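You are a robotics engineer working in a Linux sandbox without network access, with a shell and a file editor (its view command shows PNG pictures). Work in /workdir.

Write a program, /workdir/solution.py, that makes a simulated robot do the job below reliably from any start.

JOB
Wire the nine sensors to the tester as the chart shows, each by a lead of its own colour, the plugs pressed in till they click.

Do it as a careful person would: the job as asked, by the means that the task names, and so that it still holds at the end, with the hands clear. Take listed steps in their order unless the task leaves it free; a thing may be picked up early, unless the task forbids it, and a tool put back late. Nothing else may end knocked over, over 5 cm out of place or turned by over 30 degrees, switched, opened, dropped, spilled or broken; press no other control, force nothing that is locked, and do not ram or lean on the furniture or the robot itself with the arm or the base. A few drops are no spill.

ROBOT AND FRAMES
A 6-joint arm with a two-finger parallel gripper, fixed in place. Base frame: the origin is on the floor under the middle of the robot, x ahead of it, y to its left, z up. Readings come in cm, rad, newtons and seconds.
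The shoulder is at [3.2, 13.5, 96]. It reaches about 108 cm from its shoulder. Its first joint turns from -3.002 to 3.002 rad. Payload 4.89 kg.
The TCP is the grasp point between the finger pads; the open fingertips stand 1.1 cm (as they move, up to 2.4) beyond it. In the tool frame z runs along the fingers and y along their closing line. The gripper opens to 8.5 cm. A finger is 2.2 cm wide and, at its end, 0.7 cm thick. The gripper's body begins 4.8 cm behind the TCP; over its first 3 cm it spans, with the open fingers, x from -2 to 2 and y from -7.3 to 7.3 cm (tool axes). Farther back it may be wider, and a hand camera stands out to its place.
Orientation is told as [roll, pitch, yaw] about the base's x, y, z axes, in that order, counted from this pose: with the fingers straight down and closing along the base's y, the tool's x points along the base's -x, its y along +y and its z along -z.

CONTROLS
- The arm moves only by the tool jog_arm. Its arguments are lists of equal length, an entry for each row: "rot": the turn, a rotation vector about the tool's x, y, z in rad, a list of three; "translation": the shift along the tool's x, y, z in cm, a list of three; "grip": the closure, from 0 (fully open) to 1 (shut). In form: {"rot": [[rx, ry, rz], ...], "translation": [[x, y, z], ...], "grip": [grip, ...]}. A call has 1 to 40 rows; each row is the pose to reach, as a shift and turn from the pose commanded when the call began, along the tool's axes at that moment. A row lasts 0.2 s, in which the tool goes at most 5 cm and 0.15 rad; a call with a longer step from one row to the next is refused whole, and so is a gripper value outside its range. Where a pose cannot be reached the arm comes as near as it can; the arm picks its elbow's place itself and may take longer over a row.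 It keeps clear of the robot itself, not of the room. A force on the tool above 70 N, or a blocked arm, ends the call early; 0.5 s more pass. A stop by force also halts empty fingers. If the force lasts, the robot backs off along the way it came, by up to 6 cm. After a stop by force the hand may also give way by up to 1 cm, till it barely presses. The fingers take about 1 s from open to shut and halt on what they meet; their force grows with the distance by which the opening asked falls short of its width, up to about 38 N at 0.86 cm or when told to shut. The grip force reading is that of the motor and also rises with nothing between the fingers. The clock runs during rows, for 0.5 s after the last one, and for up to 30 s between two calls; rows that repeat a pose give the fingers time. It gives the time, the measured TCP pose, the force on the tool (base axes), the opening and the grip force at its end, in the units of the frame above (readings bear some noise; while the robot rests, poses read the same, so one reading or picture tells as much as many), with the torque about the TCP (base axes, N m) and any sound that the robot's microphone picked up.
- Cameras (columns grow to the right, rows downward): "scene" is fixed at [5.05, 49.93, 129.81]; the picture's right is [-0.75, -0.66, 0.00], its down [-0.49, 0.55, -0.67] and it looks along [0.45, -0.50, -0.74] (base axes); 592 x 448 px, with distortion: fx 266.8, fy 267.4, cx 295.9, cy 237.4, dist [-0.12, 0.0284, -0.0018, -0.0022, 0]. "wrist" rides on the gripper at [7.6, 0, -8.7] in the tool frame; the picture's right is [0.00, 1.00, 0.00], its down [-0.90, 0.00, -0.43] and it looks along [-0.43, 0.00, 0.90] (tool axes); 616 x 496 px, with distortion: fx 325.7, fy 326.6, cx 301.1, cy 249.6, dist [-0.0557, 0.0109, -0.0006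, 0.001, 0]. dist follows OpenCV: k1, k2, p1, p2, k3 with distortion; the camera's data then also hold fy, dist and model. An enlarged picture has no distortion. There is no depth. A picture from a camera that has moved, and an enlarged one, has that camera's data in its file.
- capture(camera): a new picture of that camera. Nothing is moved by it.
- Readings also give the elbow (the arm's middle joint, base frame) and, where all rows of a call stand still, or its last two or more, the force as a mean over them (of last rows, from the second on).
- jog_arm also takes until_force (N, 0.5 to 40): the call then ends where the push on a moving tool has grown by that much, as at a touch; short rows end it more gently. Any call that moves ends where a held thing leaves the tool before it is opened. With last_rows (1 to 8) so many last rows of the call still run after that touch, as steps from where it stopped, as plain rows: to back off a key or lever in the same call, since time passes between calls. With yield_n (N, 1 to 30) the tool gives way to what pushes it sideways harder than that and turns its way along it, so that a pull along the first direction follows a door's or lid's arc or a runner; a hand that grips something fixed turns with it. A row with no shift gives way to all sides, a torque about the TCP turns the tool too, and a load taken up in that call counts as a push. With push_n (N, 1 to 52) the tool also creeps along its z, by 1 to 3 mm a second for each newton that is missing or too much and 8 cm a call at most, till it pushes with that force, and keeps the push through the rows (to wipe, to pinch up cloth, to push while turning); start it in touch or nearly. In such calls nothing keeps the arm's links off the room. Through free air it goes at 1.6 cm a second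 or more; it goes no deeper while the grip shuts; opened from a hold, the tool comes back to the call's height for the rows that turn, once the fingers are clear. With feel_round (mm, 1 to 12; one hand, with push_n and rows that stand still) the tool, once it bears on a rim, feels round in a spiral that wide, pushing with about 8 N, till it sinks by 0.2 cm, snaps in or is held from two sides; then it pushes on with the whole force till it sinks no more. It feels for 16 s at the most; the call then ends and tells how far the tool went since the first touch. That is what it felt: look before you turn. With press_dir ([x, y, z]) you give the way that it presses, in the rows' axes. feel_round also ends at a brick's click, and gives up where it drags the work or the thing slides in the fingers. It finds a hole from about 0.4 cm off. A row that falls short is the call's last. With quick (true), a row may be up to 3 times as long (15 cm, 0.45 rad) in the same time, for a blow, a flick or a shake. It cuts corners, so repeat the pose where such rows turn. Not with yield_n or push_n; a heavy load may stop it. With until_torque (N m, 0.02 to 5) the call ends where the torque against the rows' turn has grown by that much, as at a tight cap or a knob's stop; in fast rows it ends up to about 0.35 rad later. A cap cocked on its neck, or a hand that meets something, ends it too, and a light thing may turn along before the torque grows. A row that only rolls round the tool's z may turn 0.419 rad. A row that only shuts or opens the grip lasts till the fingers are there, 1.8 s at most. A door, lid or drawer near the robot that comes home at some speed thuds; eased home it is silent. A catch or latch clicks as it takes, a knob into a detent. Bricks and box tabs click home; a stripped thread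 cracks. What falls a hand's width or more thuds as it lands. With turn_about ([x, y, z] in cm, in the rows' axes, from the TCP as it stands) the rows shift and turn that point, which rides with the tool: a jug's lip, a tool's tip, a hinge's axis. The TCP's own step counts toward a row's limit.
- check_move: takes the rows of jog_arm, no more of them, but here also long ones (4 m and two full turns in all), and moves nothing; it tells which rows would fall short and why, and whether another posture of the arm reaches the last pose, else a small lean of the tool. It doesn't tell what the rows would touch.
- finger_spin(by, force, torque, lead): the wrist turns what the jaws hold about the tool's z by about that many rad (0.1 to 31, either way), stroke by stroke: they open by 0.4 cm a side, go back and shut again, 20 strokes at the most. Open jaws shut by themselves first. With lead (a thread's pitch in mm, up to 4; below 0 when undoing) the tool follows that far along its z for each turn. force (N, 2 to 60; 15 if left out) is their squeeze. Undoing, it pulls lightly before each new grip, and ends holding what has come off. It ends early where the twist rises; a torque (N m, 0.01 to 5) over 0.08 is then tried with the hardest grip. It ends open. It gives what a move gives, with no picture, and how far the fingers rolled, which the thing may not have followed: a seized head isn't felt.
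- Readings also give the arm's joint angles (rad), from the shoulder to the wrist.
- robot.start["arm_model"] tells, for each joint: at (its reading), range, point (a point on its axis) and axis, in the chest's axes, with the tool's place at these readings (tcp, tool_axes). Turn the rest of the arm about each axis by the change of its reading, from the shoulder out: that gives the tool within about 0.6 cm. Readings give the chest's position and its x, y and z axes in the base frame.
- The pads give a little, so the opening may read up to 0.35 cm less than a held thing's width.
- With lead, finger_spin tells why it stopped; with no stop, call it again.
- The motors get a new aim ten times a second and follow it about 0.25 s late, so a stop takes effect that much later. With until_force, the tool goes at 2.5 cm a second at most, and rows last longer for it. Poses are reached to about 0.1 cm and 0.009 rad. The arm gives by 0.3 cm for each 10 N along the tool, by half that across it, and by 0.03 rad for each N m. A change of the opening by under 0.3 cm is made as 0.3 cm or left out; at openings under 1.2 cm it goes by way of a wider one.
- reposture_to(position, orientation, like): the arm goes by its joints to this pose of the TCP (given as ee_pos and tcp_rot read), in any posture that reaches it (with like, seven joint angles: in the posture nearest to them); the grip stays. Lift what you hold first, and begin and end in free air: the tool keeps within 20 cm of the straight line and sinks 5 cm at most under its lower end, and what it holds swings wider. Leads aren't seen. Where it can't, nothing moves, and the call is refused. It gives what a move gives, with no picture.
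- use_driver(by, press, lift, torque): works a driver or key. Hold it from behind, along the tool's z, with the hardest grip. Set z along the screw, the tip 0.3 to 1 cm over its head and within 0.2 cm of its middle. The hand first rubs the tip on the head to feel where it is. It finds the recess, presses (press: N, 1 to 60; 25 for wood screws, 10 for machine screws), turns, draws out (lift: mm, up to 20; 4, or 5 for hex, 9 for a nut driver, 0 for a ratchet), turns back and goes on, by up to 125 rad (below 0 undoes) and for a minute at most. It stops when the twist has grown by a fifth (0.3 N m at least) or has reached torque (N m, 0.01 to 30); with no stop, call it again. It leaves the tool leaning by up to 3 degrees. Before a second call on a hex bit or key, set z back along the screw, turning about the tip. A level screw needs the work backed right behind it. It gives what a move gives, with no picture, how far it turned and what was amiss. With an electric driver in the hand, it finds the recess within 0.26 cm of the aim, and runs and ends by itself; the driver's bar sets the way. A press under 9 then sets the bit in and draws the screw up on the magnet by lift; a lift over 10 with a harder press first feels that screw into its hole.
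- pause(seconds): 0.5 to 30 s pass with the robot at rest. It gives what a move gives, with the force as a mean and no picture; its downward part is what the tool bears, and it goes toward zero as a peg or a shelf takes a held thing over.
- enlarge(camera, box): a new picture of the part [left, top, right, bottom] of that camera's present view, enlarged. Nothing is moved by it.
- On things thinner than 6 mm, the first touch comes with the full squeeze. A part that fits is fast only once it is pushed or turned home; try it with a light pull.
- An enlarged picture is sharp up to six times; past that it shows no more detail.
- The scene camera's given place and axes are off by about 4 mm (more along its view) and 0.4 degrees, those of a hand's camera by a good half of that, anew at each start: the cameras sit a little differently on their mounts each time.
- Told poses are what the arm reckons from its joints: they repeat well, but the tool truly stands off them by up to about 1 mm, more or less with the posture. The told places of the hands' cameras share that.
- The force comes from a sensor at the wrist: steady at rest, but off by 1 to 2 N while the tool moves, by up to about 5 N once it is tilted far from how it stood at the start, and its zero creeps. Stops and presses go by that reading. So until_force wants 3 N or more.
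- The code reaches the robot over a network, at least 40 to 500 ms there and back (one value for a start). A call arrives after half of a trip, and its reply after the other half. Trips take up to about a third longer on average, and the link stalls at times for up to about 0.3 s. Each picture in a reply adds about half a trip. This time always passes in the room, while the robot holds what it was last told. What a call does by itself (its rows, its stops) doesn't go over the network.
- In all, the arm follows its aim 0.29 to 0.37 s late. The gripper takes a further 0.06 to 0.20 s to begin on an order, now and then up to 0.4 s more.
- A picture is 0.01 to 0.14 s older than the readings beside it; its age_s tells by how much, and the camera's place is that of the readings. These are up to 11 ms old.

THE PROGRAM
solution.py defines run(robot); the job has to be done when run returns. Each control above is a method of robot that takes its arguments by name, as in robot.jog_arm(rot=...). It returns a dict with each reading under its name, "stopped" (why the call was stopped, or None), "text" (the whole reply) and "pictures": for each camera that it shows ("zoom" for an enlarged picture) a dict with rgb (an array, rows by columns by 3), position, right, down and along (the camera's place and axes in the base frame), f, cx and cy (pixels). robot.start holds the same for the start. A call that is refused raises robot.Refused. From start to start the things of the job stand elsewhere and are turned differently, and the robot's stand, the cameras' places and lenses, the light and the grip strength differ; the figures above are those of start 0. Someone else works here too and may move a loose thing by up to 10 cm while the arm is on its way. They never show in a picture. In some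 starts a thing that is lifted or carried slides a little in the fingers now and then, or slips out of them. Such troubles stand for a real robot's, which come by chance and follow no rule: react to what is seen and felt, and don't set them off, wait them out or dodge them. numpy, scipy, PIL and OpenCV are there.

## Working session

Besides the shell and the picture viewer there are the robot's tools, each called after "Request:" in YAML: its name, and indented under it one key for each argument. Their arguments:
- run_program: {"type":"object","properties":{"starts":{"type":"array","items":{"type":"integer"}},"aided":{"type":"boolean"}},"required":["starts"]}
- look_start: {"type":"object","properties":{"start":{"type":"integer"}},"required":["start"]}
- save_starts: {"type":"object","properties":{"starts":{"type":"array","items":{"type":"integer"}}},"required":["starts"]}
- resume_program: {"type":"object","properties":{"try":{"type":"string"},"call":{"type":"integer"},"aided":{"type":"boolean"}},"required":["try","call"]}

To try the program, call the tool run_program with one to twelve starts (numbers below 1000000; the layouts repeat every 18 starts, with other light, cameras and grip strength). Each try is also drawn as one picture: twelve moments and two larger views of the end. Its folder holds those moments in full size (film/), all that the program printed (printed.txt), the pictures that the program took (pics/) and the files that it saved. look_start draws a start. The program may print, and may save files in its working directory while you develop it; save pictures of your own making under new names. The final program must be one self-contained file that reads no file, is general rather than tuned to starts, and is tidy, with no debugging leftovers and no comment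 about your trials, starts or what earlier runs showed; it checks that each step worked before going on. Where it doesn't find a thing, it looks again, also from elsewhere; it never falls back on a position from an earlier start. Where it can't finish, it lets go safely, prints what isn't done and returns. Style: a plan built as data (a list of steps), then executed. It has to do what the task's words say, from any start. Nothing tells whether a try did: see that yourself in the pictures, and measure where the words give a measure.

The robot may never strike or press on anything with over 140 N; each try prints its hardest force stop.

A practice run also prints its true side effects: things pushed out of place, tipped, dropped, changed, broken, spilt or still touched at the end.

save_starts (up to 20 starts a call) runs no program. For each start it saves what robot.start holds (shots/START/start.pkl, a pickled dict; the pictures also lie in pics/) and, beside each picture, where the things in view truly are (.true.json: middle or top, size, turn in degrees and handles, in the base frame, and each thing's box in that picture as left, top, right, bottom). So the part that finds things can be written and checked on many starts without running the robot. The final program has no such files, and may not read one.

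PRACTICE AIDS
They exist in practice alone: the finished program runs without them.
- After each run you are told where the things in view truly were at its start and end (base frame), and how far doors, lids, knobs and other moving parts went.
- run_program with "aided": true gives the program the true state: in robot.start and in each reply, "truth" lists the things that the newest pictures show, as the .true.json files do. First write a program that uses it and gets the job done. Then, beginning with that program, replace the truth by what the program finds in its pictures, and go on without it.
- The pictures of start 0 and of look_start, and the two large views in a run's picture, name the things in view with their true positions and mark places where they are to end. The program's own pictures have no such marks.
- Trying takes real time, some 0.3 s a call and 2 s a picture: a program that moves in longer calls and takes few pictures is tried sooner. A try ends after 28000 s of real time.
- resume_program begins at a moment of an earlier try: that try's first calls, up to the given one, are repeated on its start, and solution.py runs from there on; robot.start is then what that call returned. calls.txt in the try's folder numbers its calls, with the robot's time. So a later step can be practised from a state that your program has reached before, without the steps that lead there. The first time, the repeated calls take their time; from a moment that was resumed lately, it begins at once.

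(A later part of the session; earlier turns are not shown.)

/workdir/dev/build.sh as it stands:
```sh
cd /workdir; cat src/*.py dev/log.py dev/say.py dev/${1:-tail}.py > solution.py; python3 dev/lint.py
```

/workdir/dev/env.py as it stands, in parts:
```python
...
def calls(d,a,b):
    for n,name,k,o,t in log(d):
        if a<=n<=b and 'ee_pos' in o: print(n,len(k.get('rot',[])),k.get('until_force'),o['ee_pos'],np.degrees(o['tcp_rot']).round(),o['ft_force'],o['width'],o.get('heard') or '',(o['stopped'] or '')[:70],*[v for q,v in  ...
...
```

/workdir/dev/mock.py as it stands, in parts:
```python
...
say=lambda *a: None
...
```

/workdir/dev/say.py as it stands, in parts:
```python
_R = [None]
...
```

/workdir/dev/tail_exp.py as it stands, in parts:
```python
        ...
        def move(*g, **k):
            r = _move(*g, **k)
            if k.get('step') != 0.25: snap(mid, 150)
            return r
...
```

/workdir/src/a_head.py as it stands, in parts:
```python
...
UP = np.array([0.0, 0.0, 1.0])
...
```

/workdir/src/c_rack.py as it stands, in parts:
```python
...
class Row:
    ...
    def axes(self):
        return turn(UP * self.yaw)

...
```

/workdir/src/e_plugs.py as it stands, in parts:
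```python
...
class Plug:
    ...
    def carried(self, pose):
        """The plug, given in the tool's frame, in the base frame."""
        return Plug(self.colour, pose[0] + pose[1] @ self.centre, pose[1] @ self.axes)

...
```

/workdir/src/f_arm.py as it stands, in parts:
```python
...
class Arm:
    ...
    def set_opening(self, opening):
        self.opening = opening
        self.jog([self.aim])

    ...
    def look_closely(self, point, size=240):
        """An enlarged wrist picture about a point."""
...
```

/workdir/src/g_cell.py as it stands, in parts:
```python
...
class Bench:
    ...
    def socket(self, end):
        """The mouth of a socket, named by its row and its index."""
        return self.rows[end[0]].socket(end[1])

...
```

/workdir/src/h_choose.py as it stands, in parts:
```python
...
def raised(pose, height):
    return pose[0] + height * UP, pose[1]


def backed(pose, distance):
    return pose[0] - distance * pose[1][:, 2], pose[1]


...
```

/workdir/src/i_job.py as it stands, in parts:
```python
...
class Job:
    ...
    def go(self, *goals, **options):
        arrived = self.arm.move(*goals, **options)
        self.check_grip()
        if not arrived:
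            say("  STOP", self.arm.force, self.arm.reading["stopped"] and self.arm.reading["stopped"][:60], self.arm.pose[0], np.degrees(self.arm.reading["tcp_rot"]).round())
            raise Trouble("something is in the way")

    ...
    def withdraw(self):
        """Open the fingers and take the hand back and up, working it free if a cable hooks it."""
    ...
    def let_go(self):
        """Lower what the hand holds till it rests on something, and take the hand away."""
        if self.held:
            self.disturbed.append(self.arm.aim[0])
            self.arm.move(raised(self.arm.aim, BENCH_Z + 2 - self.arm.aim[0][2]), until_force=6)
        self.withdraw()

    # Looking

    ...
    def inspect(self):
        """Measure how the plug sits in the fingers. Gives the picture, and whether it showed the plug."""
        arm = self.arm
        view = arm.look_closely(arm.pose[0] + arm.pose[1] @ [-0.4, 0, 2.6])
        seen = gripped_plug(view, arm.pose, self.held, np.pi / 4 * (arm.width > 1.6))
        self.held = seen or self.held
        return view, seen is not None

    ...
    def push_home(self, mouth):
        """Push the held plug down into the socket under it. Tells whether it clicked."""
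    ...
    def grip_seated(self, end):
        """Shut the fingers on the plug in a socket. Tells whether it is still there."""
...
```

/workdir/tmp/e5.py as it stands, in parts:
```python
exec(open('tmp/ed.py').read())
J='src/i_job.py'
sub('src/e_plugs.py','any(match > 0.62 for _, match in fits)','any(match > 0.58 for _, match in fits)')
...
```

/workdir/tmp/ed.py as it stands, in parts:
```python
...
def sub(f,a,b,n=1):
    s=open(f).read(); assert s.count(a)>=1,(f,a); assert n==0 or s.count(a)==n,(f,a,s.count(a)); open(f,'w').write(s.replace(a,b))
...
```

```bash
cd /workdir && cat src/h_choose.py src/b_view.py
```

```text
# ---------------------------------------------------------------- choices

CAMERA = np.array([7.6, 0.0, -8.7])
SIGHT = unit([-0.12, 0.0, 1.0])      # the middle of the wrist picture's part that the fingers leave free
GRASP_OPENING = 2.6
WIDE_OPENING = 3.8
PIN_OPENING = 0.8                    # lets a finger pass between the pins of two plugs that touch
HANG = 26.3                          # from a held plug's centre down to the tip of the hanging one
LOOP = 6.0                           # and how far behind the upright hand it hangs
ASKEW = np.radians(75)               # the hand's yaw to the rack at a sensor: it keeps the camera out of the cables
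OUTWARD = np.radians(150)            # and with a coiled lead, whose free plug stays near the held one
REGRIP_COST = 5.0                    # of having to set a plug down and grasp it anew


@dataclass
class Grasp:
    """How the hand takes a plug. The frame's x runs along the plug, and the hand comes in along its z.

    The hand leans back over the cable, so that it is nearly upright once the plug is."""
    cost: float
    frame: np.ndarray
    lean: float
    floor: float
    opening: float = GRASP_OPENING

    def pose(self, plug, standoff=0.0):
        axes = self.frame @ turn([0, self.lean, 0])
        # The pads end short of the plug's shoulder, or they would land on the socket before it does.
        forth = np.clip(0.8 - PAD_CORNER[0] * np.cos(self.lean), 0, 0.25)
        tips = plug.centre + self.frame @ [forth, 0, 0.9 - PAD_CORNER[0] * abs(np.sin(self.lean))]
        tips[2] = max(tips[2], self.floor + np.abs(axes[2, :2]) @ [PAD_CORNER[0], self.opening / 2 + FINGER - 0.4])
        return tips - PAD_CORNER[2] * axes[:, 2] - standoff * self.frame[:, 2], axes


def raised(pose, height):
    return pose[0] + height * UP, pose[1]


def backed(pose, distance):
    return pose[0] - distance * pose[1][:, 2], pose[1]


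def viewpoint(target, distance, yaw, pitch):
    axes = tool_axes(yaw, pitch)
    return target - axes @ (CAMERA + distance * SIGHT), axes


def upright_pose(held, tip, yaw):
    """The pose that sets a held plug upright with its tip at a place; the cable leaves toward yaw."""
    axes = tool_axes(yaw, held.lean - np.pi / 2)
    return tip - axes @ held.tip, axes


def hanging_pose(bench, held, place, height, yaw):
    """The pose in which a lead, held at that height above the bench, hangs over a place."""
    middle = bench.linkage.bearing(place - LOOP * heading(yaw))
    yaw = np.clip(yaw, middle - 2.7, middle + 2.7)
    centre = np.array([*place[:2], BENCH_Z + height]) - LOOP * heading(yaw)
    return bench.within_reach((centre - tool_axes(yaw) @ held.centre, tool_axes(yaw)))


def possible_grasps(bench, plug, wished_lean):
    """Grasps of a plug that lies, leans or dangles, whatever is around it."""
    dip = np.arcsin(-plug.way[2]) * (plug.way[2] < -0.35)
    rise = np.degrees(np.arcsin(max(plug.way[2], 0)))
    floor = 0.22 + (plug.centre[2] - HALF_BODY[0] if not dip and plug.centre[2] > BENCH_Z + 2.5 else BENCH_Z)
    beside = [unit((bench.socket(end) - plug.centre) * [1, 1, 0]) for end in bench.seated
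              if np.linalg.norm(bench.socket(end) - plug.centre) < 7 and ROW_COLOURS[end[0]][end[1]] == plug.colour]
    rolls, skews = (range(-180, 180, 10), (0,)) if dip else (range(-18, 19, 6), range(-16, 17, 8))
    for roll, skew in itertools.product(rolls, skews):
        frame = tool_axes(yaw_of(-plug.way) + np.radians(skew), -dip) @ turn([np.radians(roll), 0, 0])
        if dip:
            # Square to the plug's faces, from above, and beside the loop that it dangles from.
            along, across = frame[:, 1] @ plug.axes[:, :2]
            cost = 2 * abs(along * across) + 1 + frame[2, 2] + sum(2 * abs(frame[:, 2] @ way) for way in beside)
        else:
            cost = 0.25 * abs(roll) + 0.08 * abs(skew)
        for lean in (60, 55, 50, 45, 30, 15, 0, -15, -30, -45):
            short = wished_lean + (5 if dip else rise) - lean
            firm = lean >= max(45, 40 + rise) and (dip or abs(roll) <= 6)
            more = max(0.14 * short, -0.06 * short) if firm else REGRIP_COST + 0.02 * abs(lean - 15)
            yield Grasp(cost + more, frame, np.radians(lean), floor)


def grasp_risk(bench, plug, grasp):
    """What it costs that a grasp comes near other things; infinite if it cannot be made."""
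    pose, near = grasp.pose(plug), grasp.pose(plug, 2)
    if pose[1][2, 2] > -0.4 or not bench.linkage.reaches(near):
        return np.inf
    spheres = np.vstack(hand_spheres(grasp.opening))
    points, radii = pose[0] + spheres[:, :3] @ pose[1].T, spheres[:, 3]
    if min(bench.distance(points) - radii) < 0.1:
        return np.inf
    gap = min(bench.clearance(p, grasp.opening, fingers=False)
              for p in (pose, near, bench.within_reach(raised(near, 6))))
    crowd = [box_distance((points - other.centre) @ other.axes, [-HALF_BODY, HALF_BODY]) - radii
             for other in bench.loose if 1.0 < np.linalg.norm(other.centre - plug.centre) < 20]
    return 2 * max(0.0, 1.4 - gap) + np.clip(2.5 - 12 * np.min(crowd, initial=1.0), 0, 4) if gap > 0.6 else np.inf


def choose_grasp(bench, plug, wished_lean=60):
    """The best way to grasp a loose plug, or None."""
    best, least = None, np.inf
    for grasp in sorted(possible_grasps(bench, plug, wished_lean), key=lambda grasp: grasp.cost):
        if grasp.cost < least and (cost := grasp.cost + grasp_risk(bench, plug, grasp)) < least:
            best, least = grasp, cost
    return best and replace(best, cost=least)


def widened(bench, plug, grasp):
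    """The grasp with the fingers opened wide, if there is room for that."""
    wide = replace(grasp, opening=WIDE_OPENING)
    free = bench.room(bench.without(Lead(plug, None, bench.trace(plug).cable)))[bench.cells(plug.centre)] > 3.2
    return wide if free and grasp_risk(bench, plug, wide) < grasp_risk(bench, plug, grasp) + 0.3 else grasp


def pinch_pose(plug, swivel, short=0.0):
    """The pose in which the upright hand holds a lying plug by its pin, or stands that far short of it."""
    tips = plug.tip + (0.3 + short) * heading(yaw_of(plug.way))
    tips[2] = max(tips[2] - 0.25, BENCH_Z + 0.22)
    return tips + PAD_CORNER[2] * UP, tool_axes(yaw_of(plug.way) + swivel)


def choose_pinch(bench, plug):
    """(swivel, shift): which way round to take a lying plug by its pin, and the move that gives it room."""
    room, options = bench.room(bench.paint), []
    for aside in (-6, -3.5, 3.5, 6) if plug.centre[2] < BENCH_Z + 1.6 else ():
        shift = aside * unit(np.cross(UP, plug.way))
        moved = replace(plug, centre=plug.centre + shift)
        grasp = choose_grasp(bench, moved)
        for swivel in (np.pi, 0) if grasp else ():
            poses = [pinch_pose(at, swivel, short) for at in (plug, moved) for short in (0, 2)]
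            if min(bench.clearance(pose, PIN_OPENING) for pose in poses) > 0.1:
                cost = grasp.cost + 0.4 * abs(aside) - 2 * min(room[bench.cells(moved.centre)], 2.5)
                options.append((cost, swivel, shift))
    if not options:
        raise Trouble("the fingers did not get hold of the plug")
    return min(options, key=lambda option: option[0])[1:]


def choose_yaw(bench, held, end, wish):
    """(cost, yaw): the way the cable is to leave the hand while it presses a held plug into a socket.

    At a sensor the hand keeps close to the wished yaw, because the laid lead swings round with it."""
    socket, weight = bench.socket(end), 4 if end[0] == "sensor" else 1
    stubs = np.reshape([bench.socket(other) + height * UP for other in bench.seated for height in (3.8, 5.3)], (-1, 3))
    spheres = np.vstack(hand_spheres(GRASP_OPENING))
    best = np.inf, None
    for swivel in sorted(np.radians(np.arange(-330, 331, 7.5)), key=abs):
        if best[0] <= weight * abs(swivel):
            break
        pose = upright_pose(held, socket - PIN * UP, wish + swivel)
        if abs(bench.linkage.angles(pose)[0] - wish - swivel) > 1:     # the wrist would have to turn the other way
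            continue
        gap = min(bench.clearance(p, GRASP_OPENING, fingers=False) for p in (pose, raised(pose, 6), backed(pose, 3)))
        points = pose[0] + spheres[:, :3] @ pose[1].T
        near = np.min(np.linalg.norm(stubs[:, None] - points, axis=2) - spheres[:, 3], initial=9)
        cost = weight * abs(swivel) + 2 * max(0.0, 1.5 - near) + max(0.0, 2.0 - gap)
        if gap > 0.4 and cost < best[0]:
            best = cost, wish + swivel
    if best[1] is None:
        raise Trouble("there is no room for the hand at the socket")
    return best


def choose_lane(bench, sensor, lead, tried=()):
    """(cost, lane, yaw): the way from a sensor to where the lead's free plug is to lie, and the hand's yaw.

    The cable's curl should keep it off the sensors. The lane belongs on the side to which the hand will lean
    at the tester, or the cable winds round the fingers there."""
    room, socket = bench.room(bench.without(lead)), bench.frame.socket(sensor)
    goal, options = bench.chart.wiring[sensor], []
    for side in (-1, 1):
        wish = bench.frame.yaw + side * (OUTWARD if lead.coiled else ASKEW)
        cramped, yaw = choose_yaw(bench, plug_in_hand(lead.plug.colour, 1.0), ("sensor", sensor), wish)
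        if lead.coiled:
            base = 2 * cramped + 0.3 * len(bench.seated)
        else:
            base = cramped + 2 * (side * lead.curl + 1) + 4 * (("tester", goal - side) in bench.seated)
        base += 0.7 * (side * (sensor - goal) < 0)
        for slant in (27, 31, 35, 39, 43):
            way = heading(bench.frame.yaw + side * np.radians(90 + slant))
            track = room[bench.cells(socket + np.outer(np.arange(14, 29), way))]
            cost = base + np.mean(np.maximum(0, 5.0 - track) ** 2) * (not lead.coiled) + 0.07 * abs(slant - 36)
            options.append((cost + sum(2 * (way @ lane > 0.7) + (way @ lane > 0.995) for lane in tried), way, yaw))
    return min(options, key=lambda option: option[0])


def correct_lane(bench, end, lane, plug):
    """(lane, yaw) for laying a lead anew, after its free plug came to rest too near the sensors."""
    back, left, _ = (plug.centre - bench.socket(end)) @ bench.frame.axes
    angle = wrap(yaw_of(lane) - bench.frame.yaw)
    side = np.sign(angle)
    swivel = wrap(side * np.arccos(max(-1, -11 / np.hypot(back, left))) - np.arctan2(left, back))
    slant = np.clip(side * (angle + swivel), 2.0, 3.0)
    yaw = bench.seated[end] - bench.frame.yaw + swivel * (np.hypot(back, left) < 10)
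    if abs(yaw) > np.pi:     # the wrist gets there the other way round
        side, yaw = -side, wrap(yaw)
    return heading(bench.frame.yaw + side * slant), bench.frame.yaw + yaw


def choose_lead(bench, sensor):
    """(cost, lead): the best of the loose leads of a sensor's colour; the lead is None if none can be got at."""
    colour, options = ROW_COLOURS["sensor"][sensor], []
    for plug in bench.loose:
        if plug.colour == colour and (grasp := choose_grasp(bench, plug)):
            lead = bench.trace(plug)
            back, left, _ = bench.frame.local(lead.cable).T
            in_the_way = np.mean((back < -5) & (np.abs(left) < 32))
            # Another lead that lies across this one is lifted with it, and stays on if it is near the hand.
            line = np.vstack([np.linspace(plug.tip, plug.tail, 16), lead.cable])
            covered = ~np.isin(bench.paint[bench.cells(line)], (0, COLOURS.index(colour) + 1))
            crossed = bench.room(bench.without(lead))[bench.cells(lead.cable[:14])].min() < 0.9
            cost = grasp.cost + choose_lane(bench, sensor, lead)[0] + bench.bias(plug.centre)
            cost += 2 * (lead.mate is None) + 3 * min(covered.sum(), 2) + 8 * covered[:28].any() + 3 * crossed
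            options.append((cost - 4 * in_the_way + 0.1 * back.mean(), lead))
    return min(options, key=lambda option: option[0], default=(30.0, None))


def choose_spot(bench, near):
    """A free place in front of the sensors for a plug, and the way for its cable to lie from there."""
    room, options = bench.room(bench.paint), []
    for left, side in itertools.product(range(-36, 37, 3), (-1, 1)):
        place, way = bench.place(-11.5, left, 0), heading(bench.frame.yaw + side * np.radians(87))
        track = room[bench.cells(place + np.outer(np.arange(-4, 22), way))]
        cost = np.mean(np.maximum(0, 5.0 - track) ** 2) + 0.02 * np.linalg.norm(place + 16 * way - near)
        options.append((cost + 0.04 * abs(left + 8 * side) + abs(bench.bias(place)), place, way))
    return min(options, key=lambda option: option[0])[1:]


def choose_order(bench):
    """The sensors in the order that costs least.

    The tester's plugs grow as one run, so that the hand can always lean over empty sockets there."""
    sensor_of = {socket: sensor for sensor, socket in bench.chart.wiring.items()}

    def extended(run, socket):
        total, order, state = run
        state = copy.copy(state)
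        cost, lead = choose_lead(state, sensor_of[socket])
        if lead:
            state.take(lead)
        state.seated = state.seated | {("sensor", sensor_of[socket]): 0.0, ("tester", socket): 0.0}
        return total + cost - len(order) * (lead is None), order + [sensor_of[socket]], state

    runs = [(0.0, [], bench)] * 10
    for size in range(1, 10):
        runs = [min(extended(runs[first + 1], first), extended(runs[first], first + size - 1), key=lambda run: run[0])
                for first in range(10 - size)]
    return runs[0][1]


# ---------------------------------------------------------------- pictures

class View:
    """A picture with its camera. mount is the camera's error on its bracket: a shift and a turn."""

    def __init__(self, picture, mount=np.zeros(6), balance=1.0):
        self.rgb = (picture["rgb"] * balance).astype(np.float32)
        self.smooth = cv2.GaussianBlur(self.rgb, (0, 0), 0.6)
        left, _, right = np.linalg.svd(np.array([picture[k] for k in ("right", "down", "along")], float).T)
        self.told = np.array(picture["position"], float), left @ right
        self.focal = np.array([picture["f"], picture.get("fy", picture["f"])], float)
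        self.centre = np.array([picture["cx"], picture["cy"]], float)
        self.dist = np.array(picture.get("dist", np.zeros(5)), float)
        self.tints = {}
        self.remount(mount)

    def remount(self, mount):
        position, axes = self.told
        self.position = position + axes @ mount[:3]
        self.axes = axes @ turn(mount[3:])

    def distort(self, q):
        k1, k2, p1, p2, k3 = self.dist
        x, y = q[..., 0], q[..., 1]
        r2 = np.minimum(x * x + y * y, 4.0)
        gain = 1 + r2 * (k1 + r2 * (k2 + r2 * k3))
        return np.stack([x * gain + 2 * p1 * x * y + p2 * (r2 + 2 * x * x),
                         y * gain + 2 * p2 * x * y + p1 * (r2 + 2 * y * y)], -1)

    def pixel(self, points):
        c = (np.asarray(points, float) - self.position) @ self.axes
        q = np.clip(c[..., :2] / np.maximum(c[..., 2:], 1e-3), -9, 9)
        return self.distort(q) * self.focal + self.centre

    def ray(self, pixels):
        seen = (np.asarray(pixels, float) - self.centre) / self.focal
        q = seen
        for _ in range(8):
            q = q + seen - self.distort(q)
        return unit(np.concatenate([q, np.ones_like(q[..., :1])], -1) @ self.axes.T)

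    def at_height(self, pixels, z):
        ray = self.ray(pixels)
        return self.position + ray * (z - self.position[2]) / np.minimum(ray[..., 2:], -1e-3)

    def scale(self, point):
        """Pixels per cm at a point."""
        return self.focal[0] / max((point - self.position) @ self.axes[:, 2], 1.0)

    def shows(self, points, margin=2):
        p = self.pixel(points)
        return np.all((p >= margin) & (p < np.array(self.rgb.shape[1::-1]) - 1 - margin), -1)

    def tint(self, colour):
        """How strongly each pixel has the colour, whatever its brightness: about 0.5 where it has it."""
        if colour not in self.tints:
            self.tints[colour] = tint(self.smooth, colour)
        return self.tints[colour]

    def sample(self, image, points):
        return sample(image, self.pixel(points))


def white_balance(rgb):
    """Channel gains that make the picture's nearly grey parts grey."""
    pixels = rgb.reshape(-1, 3).astype(float)
    top = pixels.max(1)
    greys = pixels[(top > 60) & (top < 240) & (pixels.min(1) > 0.7 * top)]
    return greys.mean() / greys.mean(0) if len(greys) > 1000 else np.ones(3)


def tint(rgb, colour):
    r, g, b = np.moveaxis(np.asarray(rgb, np.float32), -1, 0)
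    if colour == "red":
        excess = r - np.maximum(1.3 * g, b)
    elif colour == "yellow":
        excess = np.minimum(np.minimum(r, g) - b, 3 * g - 1.5 * r)
    elif colour == "blue":
        excess = np.minimum(b - r, 1.3 * (b - g))
    else:
        excess = np.minimum(g - r, 2.5 * (g - b))
    return excess / (np.maximum(np.maximum(r, g), b) + 12)


def sample(image, pixels):
    """The image's values between its pixels; zero outside it."""
    at = [pixels[..., 1], pixels[..., 0]]
    if image.ndim == 2:
        return ndimage.map_coordinates(image, at, np.float32, order=1)
    return np.stack([ndimage.map_coordinates(image[..., k], at, np.float32, order=1) for k in range(3)], -1)


def disc(radius):
    size = 2 * max(int(round(radius)), 1) + 1
    return cv2.getStructuringElement(cv2.MORPH_ELLIPSE, (size, size))


def work_centre(view):
    """Roughly where the coloured things on the green bench are, or None."""
    x, y = np.meshgrid(np.arange(-60, 110, 0.5), np.arange(-110, 110, 0.5), indexing="ij")
    ground = np.stack([x, y, np.full_like(x, BENCH_Z + 1)], -1)
    green = (view.sample(view.tint("green"), ground) > 0.25).astype(np.uint8)
    bench = ndimage.binary_fill_holes(cv2.morphologyEx(green, cv2.MORPH_CLOSE, disc(12)))
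    bench &= (np.hypot(x, y) > 35) & (np.hypot(x, y) < 100)
    middles = []
    for colour in COLOURS:
        spots = ground[bench & (view.sample(view.tint(colour), ground) > 0.2)]
        if len(spots) > 10:
            middles.append(np.median(spots, 0))
    return np.mean(middles, 0) if middles else None
```

```bash
cd /workdir && cat dev/log.py dev/say.py dev/tail.py dev/mkres.py dev/env.py dev/fin.py tmp/ed.py; cat tmp/body4.py
```

```text
import pickle as _pickle, time as _time
np.set_printoptions(precision=2, suppress=True, linewidth=200)
class Logged:
    def __init__(s, robot):
        s.r = robot; s.start = robot.start; s.Refused = robot.Refused; s.n = 0
        s.f = open('log.pkl', 'wb'); s.t0 = _time.time(); s.dump('start', {}, robot.start)
    def dump(s, name, k, o):
        o = dict(o); s.clock = o.get('clock', s.__dict__.get('clock', 0))
        o['pictures'] = {c: {a: (b if a != 'rgb' else None) for a, b in p.items()} for c, p in (o.get('pictures') or {}).items()}
        _pickle.dump((s.n, name, k, o, _time.time() - s.t0), s.f); s.f.flush()
    def __getattr__(s, name):
        def call(**k):
            if _time.time() - s.t0 > 5400 and name == 'jog_arm': raise RuntimeError('dev time limit')
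            o = getattr(s.r, name)(**k); s.n += 1; s.dump(name, k, o); return o
        return call
_R = [None]
_J = [None]
def say(*a):
    r = _R[0]
    with open('say.txt', 'a') as f:
        _print('%4d %5.0f %5.0f' % (r.n, r.clock, _time.time() - r.t0), *[round(float(x), 2) if isinstance(x, (float, np.floating)) else x for x in a], file=f)
def snap(point, size=130):
    v = View(_R[0].start['pictures']['scene'])
    h = np.array([0.5, 0.4]) * size; m = np.clip(v.pixel(point), h + 1, np.array([591, 447]) - h)
    return _R[0].enlarge(camera='scene', box=[int(e) for e in (*(m - h), *(m + h))])

def say_mate(bench, wire, plug):
    anchor, lane, side = bench.socket(wire.ends[0]), wire.lane, np.sign(wire.lane @ bench.frame.axes[:, 1])
    plug and say("  MATE along", (plug.centre - anchor) @ lane, "front", (plug.centre - anchor) @ np.cross(UP, lane) * side, "turn", side * np.degrees(wrap(yaw_of(plug.way) - yaw_of(lane))), "dip", np.degrees(np.arcsin(-plug.way[2])), "roll", np.degrees(np.arcsin(plug.axes[2, 1])))
_run = run
_print = print
def print(*a):
    say('PRINT', *a)
def run(robot):
    import traceback
    robot = _R[0] = Logged(robot)
    try:
        _run(robot)
    except Exception:
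        say(traceback.format_exc()[-600:])
        robot.capture(camera='wrist')
"""python3 dev/mkres.py dir start body.py : builds dev/tail_res.py that rebuilds the job's state for resume_program"""
exec(open('/workdir/dev/fin.py').read())
import base64
rows,mount,b,V=cal(sys.argv[1]); chart=read_chart(V[3],rows['tester'])
st=pickle.load(open(f'/workdir/shots/{sys.argv[2]}/start.pkl','rb'))
for p in st['pictures'].values(): p['rgb']=p['rgb'].shape
st.pop('truth',None)
blob=base64.b64encode(pickle.dumps((st,{k:(r.middle,r.yaw) for k,r in rows.items()},mount,b,(chart.origin,chart.axes,chart.wiring))))
open('/workdir/dev/tail_res.py','w').write(f'''
import base64 as _b64
_BLOB={blob!r}
_print = print
def print(*a):
    say('PRINT', *a)
def run(robot):
    import traceback
    robot = _R[0] = Logged(robot)
    try:
        st,rows,mount,bal,chart=_pickle.loads(_b64.b64decode(_BLOB))
        for p in st['pictures'].values(): p['rgb']=np.zeros(p['rgb'],np.uint8)
        robot.start=st
        job=Job(robot); arm=job.arm; arm.mount,arm.balance=mount,bal
        arm.note(robot.pause(seconds=0.5)); arm.aim=arm.pose; arm.opening=arm.width
        job.bench=Bench(arm.linkage,{{k:Row(*r) for k,r in rows.items()}},Chart(*chart))
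        body(job)
    except Exception:
        say(traceback.format_exc()[-600:])
'''+open(sys.argv[3]).read())
import pickle,time,glob,json,sys,os
exec(''.join(open(f).read() for f in sorted(glob.glob('/workdir/src/*.py'))))
np.set_printoptions(precision=2,suppress=True,linewidth=200)
sys.path.insert(0,'/workdir/dev')
from mont import mont
def pic(f):
    p=json.load(open(f[:-4]+'.json')); p['rgb']=cv2.imread(f)[...,::-1].copy(); return p
def log(d):
    out=[]; f=open(d+'/log.pkl','rb')
    while True:
        try: out.append(pickle.load(f))
        except Exception: return out
def wrists(d,mount=np.zeros(6)):
    P=[pic(f) for f in sorted(glob.glob(d+'/pics/*_wrist.png'))]
    b=white_balance(P[0]['rgb']); return [View(p,mount,b) for p in P[1:]]
def bgr(v): return np.ascontiguousarray(np.clip(v.rgb,0,255).astype(np.uint8)[...,::-1])
def ip(p): return tuple(int(round(x)) for x in p)
def drawplug(im,v,p,col=(255,255,255),k=1):
    C=np.array(list(itertools.product((-1,1),repeat=3)))*HALF_BODY
    q=v.pixel(p.centre+C@p.axes.T)*k+(k-1)/2
    for i in range(8):
        for b in (1,2,4):
            if not i&b: cv2.line(im,ip(q[i]),ip(q[i|b]),col,1,cv2.LINE_AA)
    cv2.line(im,ip(v.pixel(p.centre)*k),ip(v.pixel(p.tip)*k),(255,0,255),1)
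say=print
def offline_bench(k):
    V=wrists(f'/workdir/runs/006_start{k}')
    rows,mount=adjust(V,find_rows(V[0]))
    st=pickle.load(open(f'/workdir/shots/{k}/start.pkl','rb'))
    b=Bench(Linkage(st),rows,read_chart(V[4],rows['tester']))
    for v in V[:1]+V[5:]: b.update(v)
    return b,V
def run_pics(d):
    """call number -> picture file"""
    files=sorted(glob.glob(d+'/pics/*.png'),key=lambda f:int(os.path.basename(f).split('_')[0]))[2:]
    ns=[n for n,name,k,o,t in log(d) if name in('capture','enlarge')]
    return dict(zip(ns,files))
def run_cal(d):
    f=d+'/cal.pkl'
    f='/workdir/tmp/cal_'+os.path.basename(d)+'.pkl'
    if not os.path.exists(f):
        P=[pic(x) for x in list(run_pics(d).values())[:7]]; b=white_balance(pic(d+'/pics/000_wrist.png')['rgb'])
        V=[View(p,np.zeros(6),b) for p in P]
        rows,mount=adjust(V,find_rows(V[0])); pickle.dump(({k:(r.middle,r.yaw) for k,r in rows.items()},mount,b),open(f,'wb'))
    rows,mount,b=pickle.load(open(f,'rb')); return {k:Row(*r) for k,r in rows.items()},mount,b
def pose_of(o):
    r,p,y=o['tcp_rot']; return np.array(o['ee_pos'],float),tool_axes(y,p,r)
def inhand_set(dirs):
    out=[]
    for d in dirs:
        F=run_pics(d); rows,mount,b=run_cal(d)
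        for n,name,k,o,t in log(d):
            if 'ee_pos' in o: pose=pose_of(o); w=o['width']; pitch=o['tcp_rot'][1]
            if name=='enlarge' and k['camera']=='wrist' and 1.2<w<1.6:
                c=pose[0]+pose[1]@[-0.5,0,2.3]
                T=[x for x in o['truth'] if 'plug' in x['name'] and np.linalg.norm(x['centre']-c)<1.5]
                if T: out.append(dict(f=F[n],view=View(pic(F[n]),mount,b),pose=pose,colour=T[0]['name'].split()[0],centre=(T[0]['centre']-pose[0])@pose[1],tilt=T[0]['tilt'],pitch=np.degrees(pitch)))
    return out
def draw_map(b):
    im=np.array([[40,40,40],[0,0,255],[0,255,255],[255,80,0]],np.uint8)[b.paint]; im[(b.top>0)&(b.paint==0)]=(60,110,60)
    for p in b.loose:
        L=b.trace(p); line=np.int32(b.cells(L.cable)[::-1]).T.copy()
        cv2.polylines(im,[line],False,(255,255,255) if L.mate else (255,0,255),1)
        cv2.line(im,ip(b.cells(p.tail)[::-1]),ip(b.cells(p.tip)[::-1]),(0,0,0) if (g:=choose_grasp(b,p)) and g.lean>0.7 else (255,0,255),2)
    return im[::-1,::-1]
def load_bench(d):
    z=pickle.load(open(d+'/bench.pkl','rb'))
    b=Bench(Linkage(log(d)[0][3]),{k:Row(*r) for k,r in z['rows'].items()},Chart(*z['chart']))
    b.paint,b.top,b.loose=z['paint'],z['top'],[Plug(*p) for p in z['loose']]
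    return b
def calls(d,a,b):
    for n,name,k,o,t in log(d):
        if a<=n<=b and 'ee_pos' in o: print(n,len(k.get('rot',[])),k.get('until_force'),o['ee_pos'],np.degrees(o['tcp_rot']).round(),o['ft_force'],o['width'],o.get('heard') or '',(o['stopped'] or '')[:70],*[v for q,v in o.items() if 'out of reach' in q])
def before(d,n,cam=None,back=0):
    F=run_pics(d); K={m:(name,k.get('camera')) for m,name,k,o,t in log(d)}
    return F[[m for m in F if m<=n and (cam is None or K[m]=={'w':('capture','wrist'),'z':('enlarge','wrist'),'s':('enlarge','scene')}[cam])][-1-back]]
"""python3 dev/fin.py dir a b : compact call list of a final (log-less) run"""
exec(open('/workdir/dev/env.py').read())
def callpics(d):
    C=[l.split() for l in open(d+'/calls.txt')]; C=[c for c in C if c[0].isdigit()]
    fs=sorted(glob.glob(d+'/pics/*.png'),key=lambda f:int(os.path.basename(f).split('_')[0]))[2:]
    return C,dict(zip([int(c[0]) for c in C if c[3] in('capture','enlarge')],fs))
def cal(d):
    fs=sorted(glob.glob(d+'/pics/*_wrist.png'),key=lambda f:int(os.path.basename(f).split('_')[0]))
    b=white_balance(pic(fs[0])['rgb']); V=[View(pic(f),np.zeros(6),b) for f in fs[1:10]]
    rows,mount=adjust(V,find_rows(V[0])); return rows,mount,b,V
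if __name__=='__main__' and sys.argv[0].endswith('fin.py'):
    C,P=callpics(sys.argv[1]); t0=0; out=''
    for c in C:
        n=int(c[0]); t=float(c[1])
        if int(sys.argv[2])<=n<=int(sys.argv[3]):
            out+=f" [{n}:{os.path.basename(P[n]).split('_')[0]}{os.path.basename(P[n]).split('_')[1][0]}]" if n in P else ' %.0f'%(t-t0)
        t0=t
    print(out)
import re
def sub(f,a,b,n=1):
    s=open(f).read(); assert s.count(a)>=1,(f,a); assert n==0 or s.count(a)==n,(f,a,s.count(a)); open(f,'w').write(s.replace(a,b))
def block(f,start,end,new):
    s=open(f).read(); i=s.index(start); j=s.index(end,i+1) if end else len(s); open(f,'w').write(s[:i]+new+s[j:])
def body(job):
    b=job.bench; arm=job.arm
    S=(0,1,2,3,4,6,7)
    for s in S:
        b.seated[('sensor',s)]=-1.3; b.seated[('tester',b.chart.wiring[s])]=1.3
    arm.latched=14
    back,left,_=b.frame.axes.T
    for s,rise in ((3,0.27),(2,0.35)):
        end=('sensor',s); sock=b.socket(end)
        snap(sock,60)
        job.grip_seated(end); home=raised(arm.aim,-rise)
        at=lambda x,y,h=0.25: (home[0]+x*back+y*left+(PIN+h)*UP,home[1])
        arm.move(at(0,0,1.0),step=0.3); arm.move(at(0,0),step=0.3)
        snap(sock,60)
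        arm.move(at(4.5,0),step=1,until_force=6); say('SWEEP',arm.pose[0]-home[0],arm.force)
        snap(sock,60)
        arm.move(at(0,0),step=1,until_force=6); say('BACK',arm.pose[0]-home[0],arm.force)
        snap(sock,60)
        for h in (0.6,0.3,0,-0.3,-0.6,-0.9,-1.2):
            arm.move(raised(home,h),step=0.25); say('PUSH',s+1,h,arm.pose[0]-home[0],arm.force,arm.reading.get('heard'))
            if arm.reading.get('heard'): break
        arm.move(arm.pose); job.withdraw()
        snap(sock,60)
    job.view_of(b.place(0,5,9),28,b.frame.yaw,-0.2); arm.look_closely(b.place(1,6,8),160)
    job.view_of(b.place(0,5,9),24,b.frame.yaw,-1.0); arm.look_closely(b.place(0,6,8),160)
```

```bash
cd /workdir && cat > tmp/e8.py <<'EOF'
exec(open('tmp/ed.py').read())
f='src/i_job.py'
sub(f,'''        if self.held:
            self.go(raised(arm.pose, -0.05 if arm.clicked else 2), step=1)
''','''        if self.held:
            if arm.clicked:     # the click comes a little short of the seat
                arm.move(raised(arm.pose, -0.8), step=0.3)
                say("  firm", self.held.carried(arm.pose).tip - mouth, arm.force)
            self.go(raised(arm.pose, -0.05 if arm.clicked else 2), step=1)
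''')
EOF
python3 tmp/e8.py
cat > tmp/body5.py <<'EOF'
def body(job):
    b=job.bench; arm=job.arm
    S=(0,1,2,3,4,6,7)
    for s in S:
        b.seated[('sensor',s)]=-1.3; b.seated[('tester',b.chart.wiring[s])]=1.3
    arm.latched=14
    back,left,_=b.frame.axes.T
    def tr(tag,sock):
        o=_R[0].enlarge(camera='wrist',box=[181,200,421,392])
        for x in o['truth']:
            if 'plug' in x['name'] and np.linalg.norm(np.array(x['centre'])[:2]-sock[:2])<1.2: say('TRUE',tag,np.array(x['centre'])-sock,x.get('tilt'))
    for s,rise in ((3,0.27),(2,0.35)):
        end=('sensor',s); sock=b.socket(end)
        job.grip_seated(end); home=raised(arm.aim,-rise)
        job.inspect(); tr('gripped',sock)
        arm.move(raised(home,2.2),step=0.3)
        job.inspect(); tr('lifted',sock)
        mouth=job.held.carried(arm.pose).tip; mouth[2]=sock[2]
        job.push_home(mouth); say('F',arm.force)
        if job.held:
            job.inspect(); say('EST',job.held.carried(arm.pose).centre-sock); tr('held',sock)
        job.held=None
        arm.set_opening(2.6); tr('open',sock)
        _R[0].pause(seconds=2); tr('open2',sock)
        arm.move(backed(arm.aim,4),until_force=6); arm.look_closely(sock+UP); tr('back',sock)
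        _R[0].pause(seconds=10); tr('back10',sock)
        job.withdraw()
EOF
python3 dev/mkres.py keep/025_start119 119 tmp/body5.py && sh dev/build.sh tail_res; cat dev/mock.py | head -120
```

```text
"""kinematic smoke test: python3 dev/mock.py layout [failure rate] [seed]"""
import os,sys
exec(open('/workdir/dev/env.py').read())
K=int(sys.argv[1]); P=float(sys.argv[2]) if len(sys.argv)>2 else 0; rng=np.random.default_rng(int(sys.argv[3]) if len(sys.argv)>3 else 0)
D=f'/workdir/runs/012_start{K}'
say=lambda *a: None
exec(open('/workdir/solution.py').read())
os.makedirs(f'/workdir/tmp/mock{K}',exist_ok=True); os.chdir(f'/workdir/tmp/mock{K}'); open('say.txt','w')
B=load_bench(D); L0=list(B.loose); paint0=B.paint.copy(); PIC=pic(f'/workdir/shots/{K}/pics/000_wrist.png')
class Mock:
    class Refused(Exception): pass
    def __init__(s):
        s.start=log(D)[0][3]; s.start['pictures']={'wrist':PIC,'scene':pic(f'/workdir/shots/{K}/pics/000_scene.png')}; s.pose=pose_of(s.start)
    def jog_arm(s,rot,translation,grip,until_force=None,**k):
        p,R=s.pose; assert len(rot)<=40
        poses=[(p+R@t,R@turn(r)) for r,t in zip(rot,translation)]
        for a,b in zip([s.pose]+poses,poses): assert np.linalg.norm(a[0]-b[0])<=5 and np.linalg.norm(turn_between(a[1],b[1]))<=0.15
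        c=[B.clearance(q,2.6,fingers=False) for q in poses]
        if min(c)<0.3: q=poses[np.argmin(c)]; say('CLEAR',min(c),B.frame.local(q[0]).round(),np.degrees(B.linkage.angles(q)).round())
        s.pose=poses[-1]
        stop='x' if until_force and rng.random()<P/4 else None
        return dict(ee_pos=s.pose[0],tcp_rot=Rotation.from_matrix(s.pose[1]@TOOL_DOWN).as_euler('xyz'),ft_force=rng.normal(size=3)*8,width=(1.3 if rng.random()>P/8 else 0) if grip[-1]==1 else 8.5*(1-grip[-1]),heard='snap' if (until_force==35 or 0.9<grip[-1]<1) and rng.random()>P else None,stopped=stop,text='',clock=0)
    def capture(s,camera,box=None):
        p,R=s.pose; q=dict(PIC,position=p+R@CAMERA,right=R@[0,1,0],down=R@[-.9,0,-.43],along=R@[-.43,0,.9])
        return dict(pictures={'wrist':q,'zoom':q})
    enlarge=capture
def survey(s): s.bench=B
Job.survey=survey
Bench.update=lambda s,v: P and (setattr(s,'loose',list(L0)))
if len(sys.argv)>2: choose_order=lambda b:[4,2,7,8,1,6,5,0,3]
plug_up_close=lambda v,p: p if rng.random()>P else None
gripped_plug=lambda v,pose,g,r: g if rng.random()>P else None
def plugs_in_space(views,colour,heights,dips,allowed):
    w=sys._getframe(2).f_locals['wire']
    if not w.lanes or rng.random()<P: return []
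    a=B.socket(w.ends[0])
    if len(heights)>9: return [level_plug(colour,a-4*B.frame.axes[:,0],unit([-.3,0,-1]))]
    return [level_plug(colour,[*(a+20.5*w.lane)[:2],74.7],turn(-0.35*np.sign(w.lane@B.frame.axes[:,1])*UP)@w.lane)]
_j,_s=joined,stands
joined=lambda *a:(_j(*a),rng.random()>P)[1]
stands=lambda *a:(_s(*a),rng.random()>P*5)[1]
run(Mock())
os.system(f'python3 /workdir/dev/brief.py /workdir/tmp/mock{K}')
```

Request:
resume_program:
  try: "025_start119"
  call: 415
  aided: true

```text
start 119: the program ran to its end; ended at 1205 s after 64 calls; force stops 1, the hardest at 70 N; side effects: none; picture: runs/031_start119/film.png
truly, at the start (base frame, cm): red lead middle [65.0, 24.3, 74.4]; red plug middle [65.9, 14.9, 74.7], turned -153.0 degrees; red plug middle [69.5, 16.6, 74.7], turned -71.0 degrees; yellow lead middle [65.7, 32.5, 74.3]; yellow plug middle [66.9, 23.2, 74.7], turned 114.0 degrees; yellow plug middle [70.7, 24.5, 74.7], turned -24.0 degrees; blue lead middle [67.8, -40.8, 74.5]; blue plug middle [64.5, -32.0, 74.7], turned -90.0 degrees; blue plug middle [68.0, -31.3, 74.7], turned -79.0 degrees; red lead middle [74.0, 32.4, 74.3]; red plug middle [76.0, 23.2, 74.7], turned -67.0 degrees; red plug middle [79.6, 24.8, 74.7], turned -31.0 degrees; yellow lead middle [75.0, -11.3, 74.3]; yellow plug middle [69.9, -3.8, 74.7], turned -101.0 degrees; yellow plug middle [73.3, -1.7, 74.7], turned 94.0 degrees; blue lead middle [82.3, -41.0, 74.3]
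truly, at the end (base frame, cm): red lead middle [86.8, -1.1, 86.6]; red plug middle [80.5, -9.0, 82.0], turned -105.0 degrees; red plug middle [91.0, 7.0, 82.4], turned -93.0 degrees; yellow lead middle [84.8, -5.1, 84.9]; yellow plug middle [80.5, -13.0, 82.0], turned -105.0 degrees; yellow plug middle [91.0, -1.0, 82.4], turned -177.0 degrees; blue lead middle [75.7, 6.9, 78.5]; blue plug middle [68.0, -0.6, 75.1], turned 28.0 degrees; blue plug middle [67.4, 13.3, 75.2], turned -19.0 degrees; red lead middle [86.0, 16.9, 88.5]; red plug middle [80.6, 15.0, 82.1], turned -92.0 degrees; red plug middle [91.0, 11.0, 82.4], turned 91.0 degrees; yellow lead middle [85.1, 4.9, 83.0]; yellow plug middle [80.5, 10.9, 82.1], turned -76.0 degrees; yellow plug middle [91.0, 3.0, 82.4], turned 9.0 degrees; blue lead middle [82.9, -2.9, 86.8]
```

```bash
cd /workdir && cut -c1-150 runs/031_start119/say.txt; ls runs/031_start119/pics; cat dev/mont.py
```

```text
   5  1085    19   held None 0.85 0.58
   8  1090    36   held None 0.85 0.58
  10  1096    55   push 0.3 [-0.02  0.05 -0.84] [2.4 1.5 2. ] False
  11  1098    63   push 0.3 [-0.02  0.03 -1.07] [-5.1  4.2 23.3] False
  13  1100    69   HOLE 10.39
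  18  1109    96   SHOULDER 0.72 [0.08 0.05 0.04] [-1.3  1.4 26.1] True
  20  1111   103 F [0.4 2.5 0.5]
  36  1150   147   held None 0.86 0.66
  39  1155   173   held None 0.85 0.55
  41  1160   195   push 0.3 [ 0.04 -0.01 -0.78] [ 1.7 -0.2  8.9] False
  42  1163   206   push 0.3 [ 0.03  0.   -0.96] [-3.1  0.6 24. ] False
  44  1165   213   HOLE 10.4
  49  1174   239   SHOULDER 0.64 [0.18 0.18 0.29] [-0.2  2.6 31.7] False
  50  1176   243   SHOULDER 0.64 [0.08 0.42 0.1 ] [-2.1  2.4  6.1] True
  52  1177   248 F [1.  8.2 0.8]
471_zoom.json
471_zoom.png
472_zoom.json
472_zoom.png
474_zoom.json
474_zoom.png
475_zoom.json
475_zoom.png
485_zoom.json
485_zoom.png
488_zoom.json
488_zoom.png
490_zoom.json
490_zoom.png
492_zoom.json
492_zoom.png
493_zoom.json
493_zoom.png
496_zoom.json
496_zoom.png
503_zoom.json
503_zoom.png
504_zoom.json
504_zoom.png
506_zoom.json
506_zoom.png
507_zoom.json
507_zoom.png
518_zoom.json
518_zoom.png
521_zoom.json
521_zoom.png
523_zoom.json
523_zoom.png
525_zoom.json
525_zoom.png
526_zoom.json
526_zoom.png
529_zoom.json
529_zoom.png
import sys, cv2, numpy as np
def mont(files,out,cols=3,w=616,h=496):
    ims=[]
    for f in files:
        im=cv2.imread(f) if isinstance(f,str) else f
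        s=min(w/im.shape[1],h/im.shape[0])
        im=cv2.resize(im,None,fx=s,fy=s,interpolation=cv2.INTER_AREA if s<1 else cv2.INTER_CUBIC)
        c=np.zeros((h,w,3),np.uint8); c[:min(h,im.shape[0]),:min(w,im.shape[1])]=im[:h,:w]
        if isinstance(f,str): cv2.putText(c,f.split('/')[-1][:-4],(5,16),0,0.5,(255,0,255),1)
        ims.append(c)
    while len(ims)%cols: ims.append(np.zeros((h,w,3),np.uint8))
    cv2.imwrite(out,np.vstack([np.hstack(ims[i:i+cols]) for i in range(0,len(ims),cols)]))
if __name__=='__main__':
    cols=int(sys.argv[1]); w=int(sys.argv[2])
    mont(sys.argv[3:],'/workdir/tmp/m.png',cols,w,int(w*496/616))
```

```bash
cd /workdir/runs/031_start119/pics && python3 ../../../dev/mont.py 4 440 471*png 474*png 485*png 492*png 503*png 506*png 518*png 525*png; cd /workdir; python3 - <<'EOF'
exec(open('/workdir/dev/env.py').read())
calls('runs/031_start119',1,64)
EOF
```

```text
1 0 None [74.99, -9.47, 102.57] [-0.  6.  1.] [0.6, -0.1, 0.6] 2.6  
2 13 None [80.52, 6.49, 99.19] [  0. -30. -90.] [1.4, 1.2, 0.8] 2.6  
3 4 7 [80.5, 4.61, 83.76] [  0. -30. -90.] [1.6, 2.1, 1.1] 2.6  
4 1 None [80.47, 4.58, 83.78] [ -0. -29. -89.] [2.6, 4.1, 0.6] 1.4  
7 7 None [80.53, 4.53, 85.69] [ -0. -30. -89.] [1.5, 1.7, 0.0] 1.4 pop 
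10 10 10 [80.5, 4.59, 83.93] [ -0. -30. -89.] [2.4, 1.5, 2.0] 1.4  stopped in row 10: the force on the tool changed by as much as was ask
11 7 35 [80.47, 4.63, 83.68] [  0. -30. -90.] [-5.1, 4.2, 23.3] 1.4  
12 1 None [80.45, 4.61, 83.69] [  1. -30. -90.] [2.6, 3.6, 1.5] 1.4  
13 1 None [80.52, 4.62, 83.7] [ -0. -30. -90.] [-7.8, 3.7, 2.8] 1.4  
14 1 None [80.46, 4.62, 83.71] [  1. -30. -90.] [1.4, 4.3, 1.2] 1.4  
15 1 None [80.45, 4.61, 83.73] [  0. -30. -90.] [1.6, 2.0, 1.1] 2.0  
16 1 10 [80.5, 3.08, 86.83] [  0. -31. -90.] [1.7, 1.8, 0.4] 2.0  
17 1 None [80.48, 3.09, 86.86] [  0. -31. -90.] [1.4, 1.8, 0.4] 0.6  
18 9 None [80.6, 3.2, 86.05] [  1. -31. -90.] [-1.3, 1.4, 26.1] 0.72 snap 
20 1 None [80.5, 3.09, 86.3] [  0. -31. -90.] [0.4, 2.5, 0.5] 0.72  
21 1 None [80.51, 3.07, 86.43] [  1. -30. -90.] [1.2, 1.8, 0.7] 2.64  
23 0 None [80.51, 3.07, 86.43] [  1. -30. -90.] [1.4, 1.8, 0.9] 2.64  
25 1 6 [80.5, 5.07, 89.71] [  1. -30. -90.] [1.2, 1.2, 0.8] 2.64  
28 0 None [80.5, 5.07, 89.7] [  1. -30. -90.] [1.9, 1.3, 0.8] 2.64  
30 1 None [80.5, 5.07, 89.7] [  1. -30. -90.] [1.5, 1.5, 0.5] 3.44  
31 1 6 [80.42, 7.1, 93.22] [  1. -30. -90.] [1.7, 1.5, 0.3] 3.44  
32 4 5 [80.45, 7.2, 106.23] [  1. -30. -90.] [1.5, 1.6, 0.5] 3.44  
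33 2 None [80.48, 10.49, 99.17] [ -0. -30. -89.] [1.5, 1.7, 0.9] 2.64  
34 4 7 [80.45, 8.53, 83.74] [ -0. -30. -89.] [2.1, 1.9, 1.4] 2.64  
35 1 None [80.53, 8.47, 83.84] [  0. -30. -90.] [2.1, 0.0, 3.2] 1.4  
38 7 None [80.5, 8.46, 85.43] [ -0. -30. -89.] [1.4, 0.0, -1.5] 1.4 pop 
41 9 10 [80.52, 8.47, 84.06] [  0. -30. -90.] [1.7, -0.2, 8.9] 1.4  
42 9 35 [80.51, 8.53, 83.86] [  0. -31. -90.] [-3.1, 0.6, 24.0] 1.4  
43 1 None [80.51, 8.54, 83.85] [  0. -31. -90.] [1.9, 1.7, 2.2] 1.4  
44 1 None [80.57, 8.58, 83.83] [ -1. -31. -89.] [-8.5, 0.8, 3.3] 1.4  
45 1 None [80.51, 8.56, 83.85] [  0. -31. -90.] [0.9, 1.5, 1.5] 1.4  
46 1 None [80.52, 8.56, 83.86] [  0. -31. -90.] [1.7, 1.7, 1.5] 2.0  
47 1 10 [80.38, 7.2, 86.75] [  0. -31. -90.] [1.7, 1.7, 0.3] 2.0  
48 1 None [80.38, 7.2, 86.73] [ -0. -31. -90.] [1.4, 1.8, 0.7] 0.6  
49 9 None [80.61, 7.41, 86.29] [  1. -32. -90.] [-0.2, 2.6, 31.7] 0.64  
50 4 None [80.51, 7.65, 86.1] [  0. -32. -90.] [-2.1, 2.4, 6.1] 0.64 snap stopped in row 4: the force on the tool passed its limit at 70 N (the 
52 1 None [80.48, 7.44, 86.15] [  0. -30. -90.] [1.0, 8.2, 0.8] 0.64  
53 1 None [80.47, 7.46, 86.16] [  0. -30. -90.] [1.5, 1.7, 0.4] 2.6  
55 0 None [80.47, 7.46, 86.16] [  0. -30. -90.] [1.7, 1.8, 0.7] 2.6  
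57 1 6 [80.47, 9.19, 89.63] [  1. -31. -90.] [1.5, 1.9, 0.8] 2.6  
60 0 None [80.46, 9.19, 89.62] [  1. -31. -90.] [1.5, 1.7, 0.7] 2.6  
62 1 None [80.46, 9.19, 89.62] [  1. -31. -90.] [1.4, 1.8, 0.4] 3.4  
63 1 6 [80.38, 11.21, 93.03] [  1. -31. -90.] [1.7, 1.7, 0.4] 3.4  
64 4 5 [80.4, 11.23, 106.06] [  1. -31. -90.] [1.6, 1.7, 0.5] 3.4  
```

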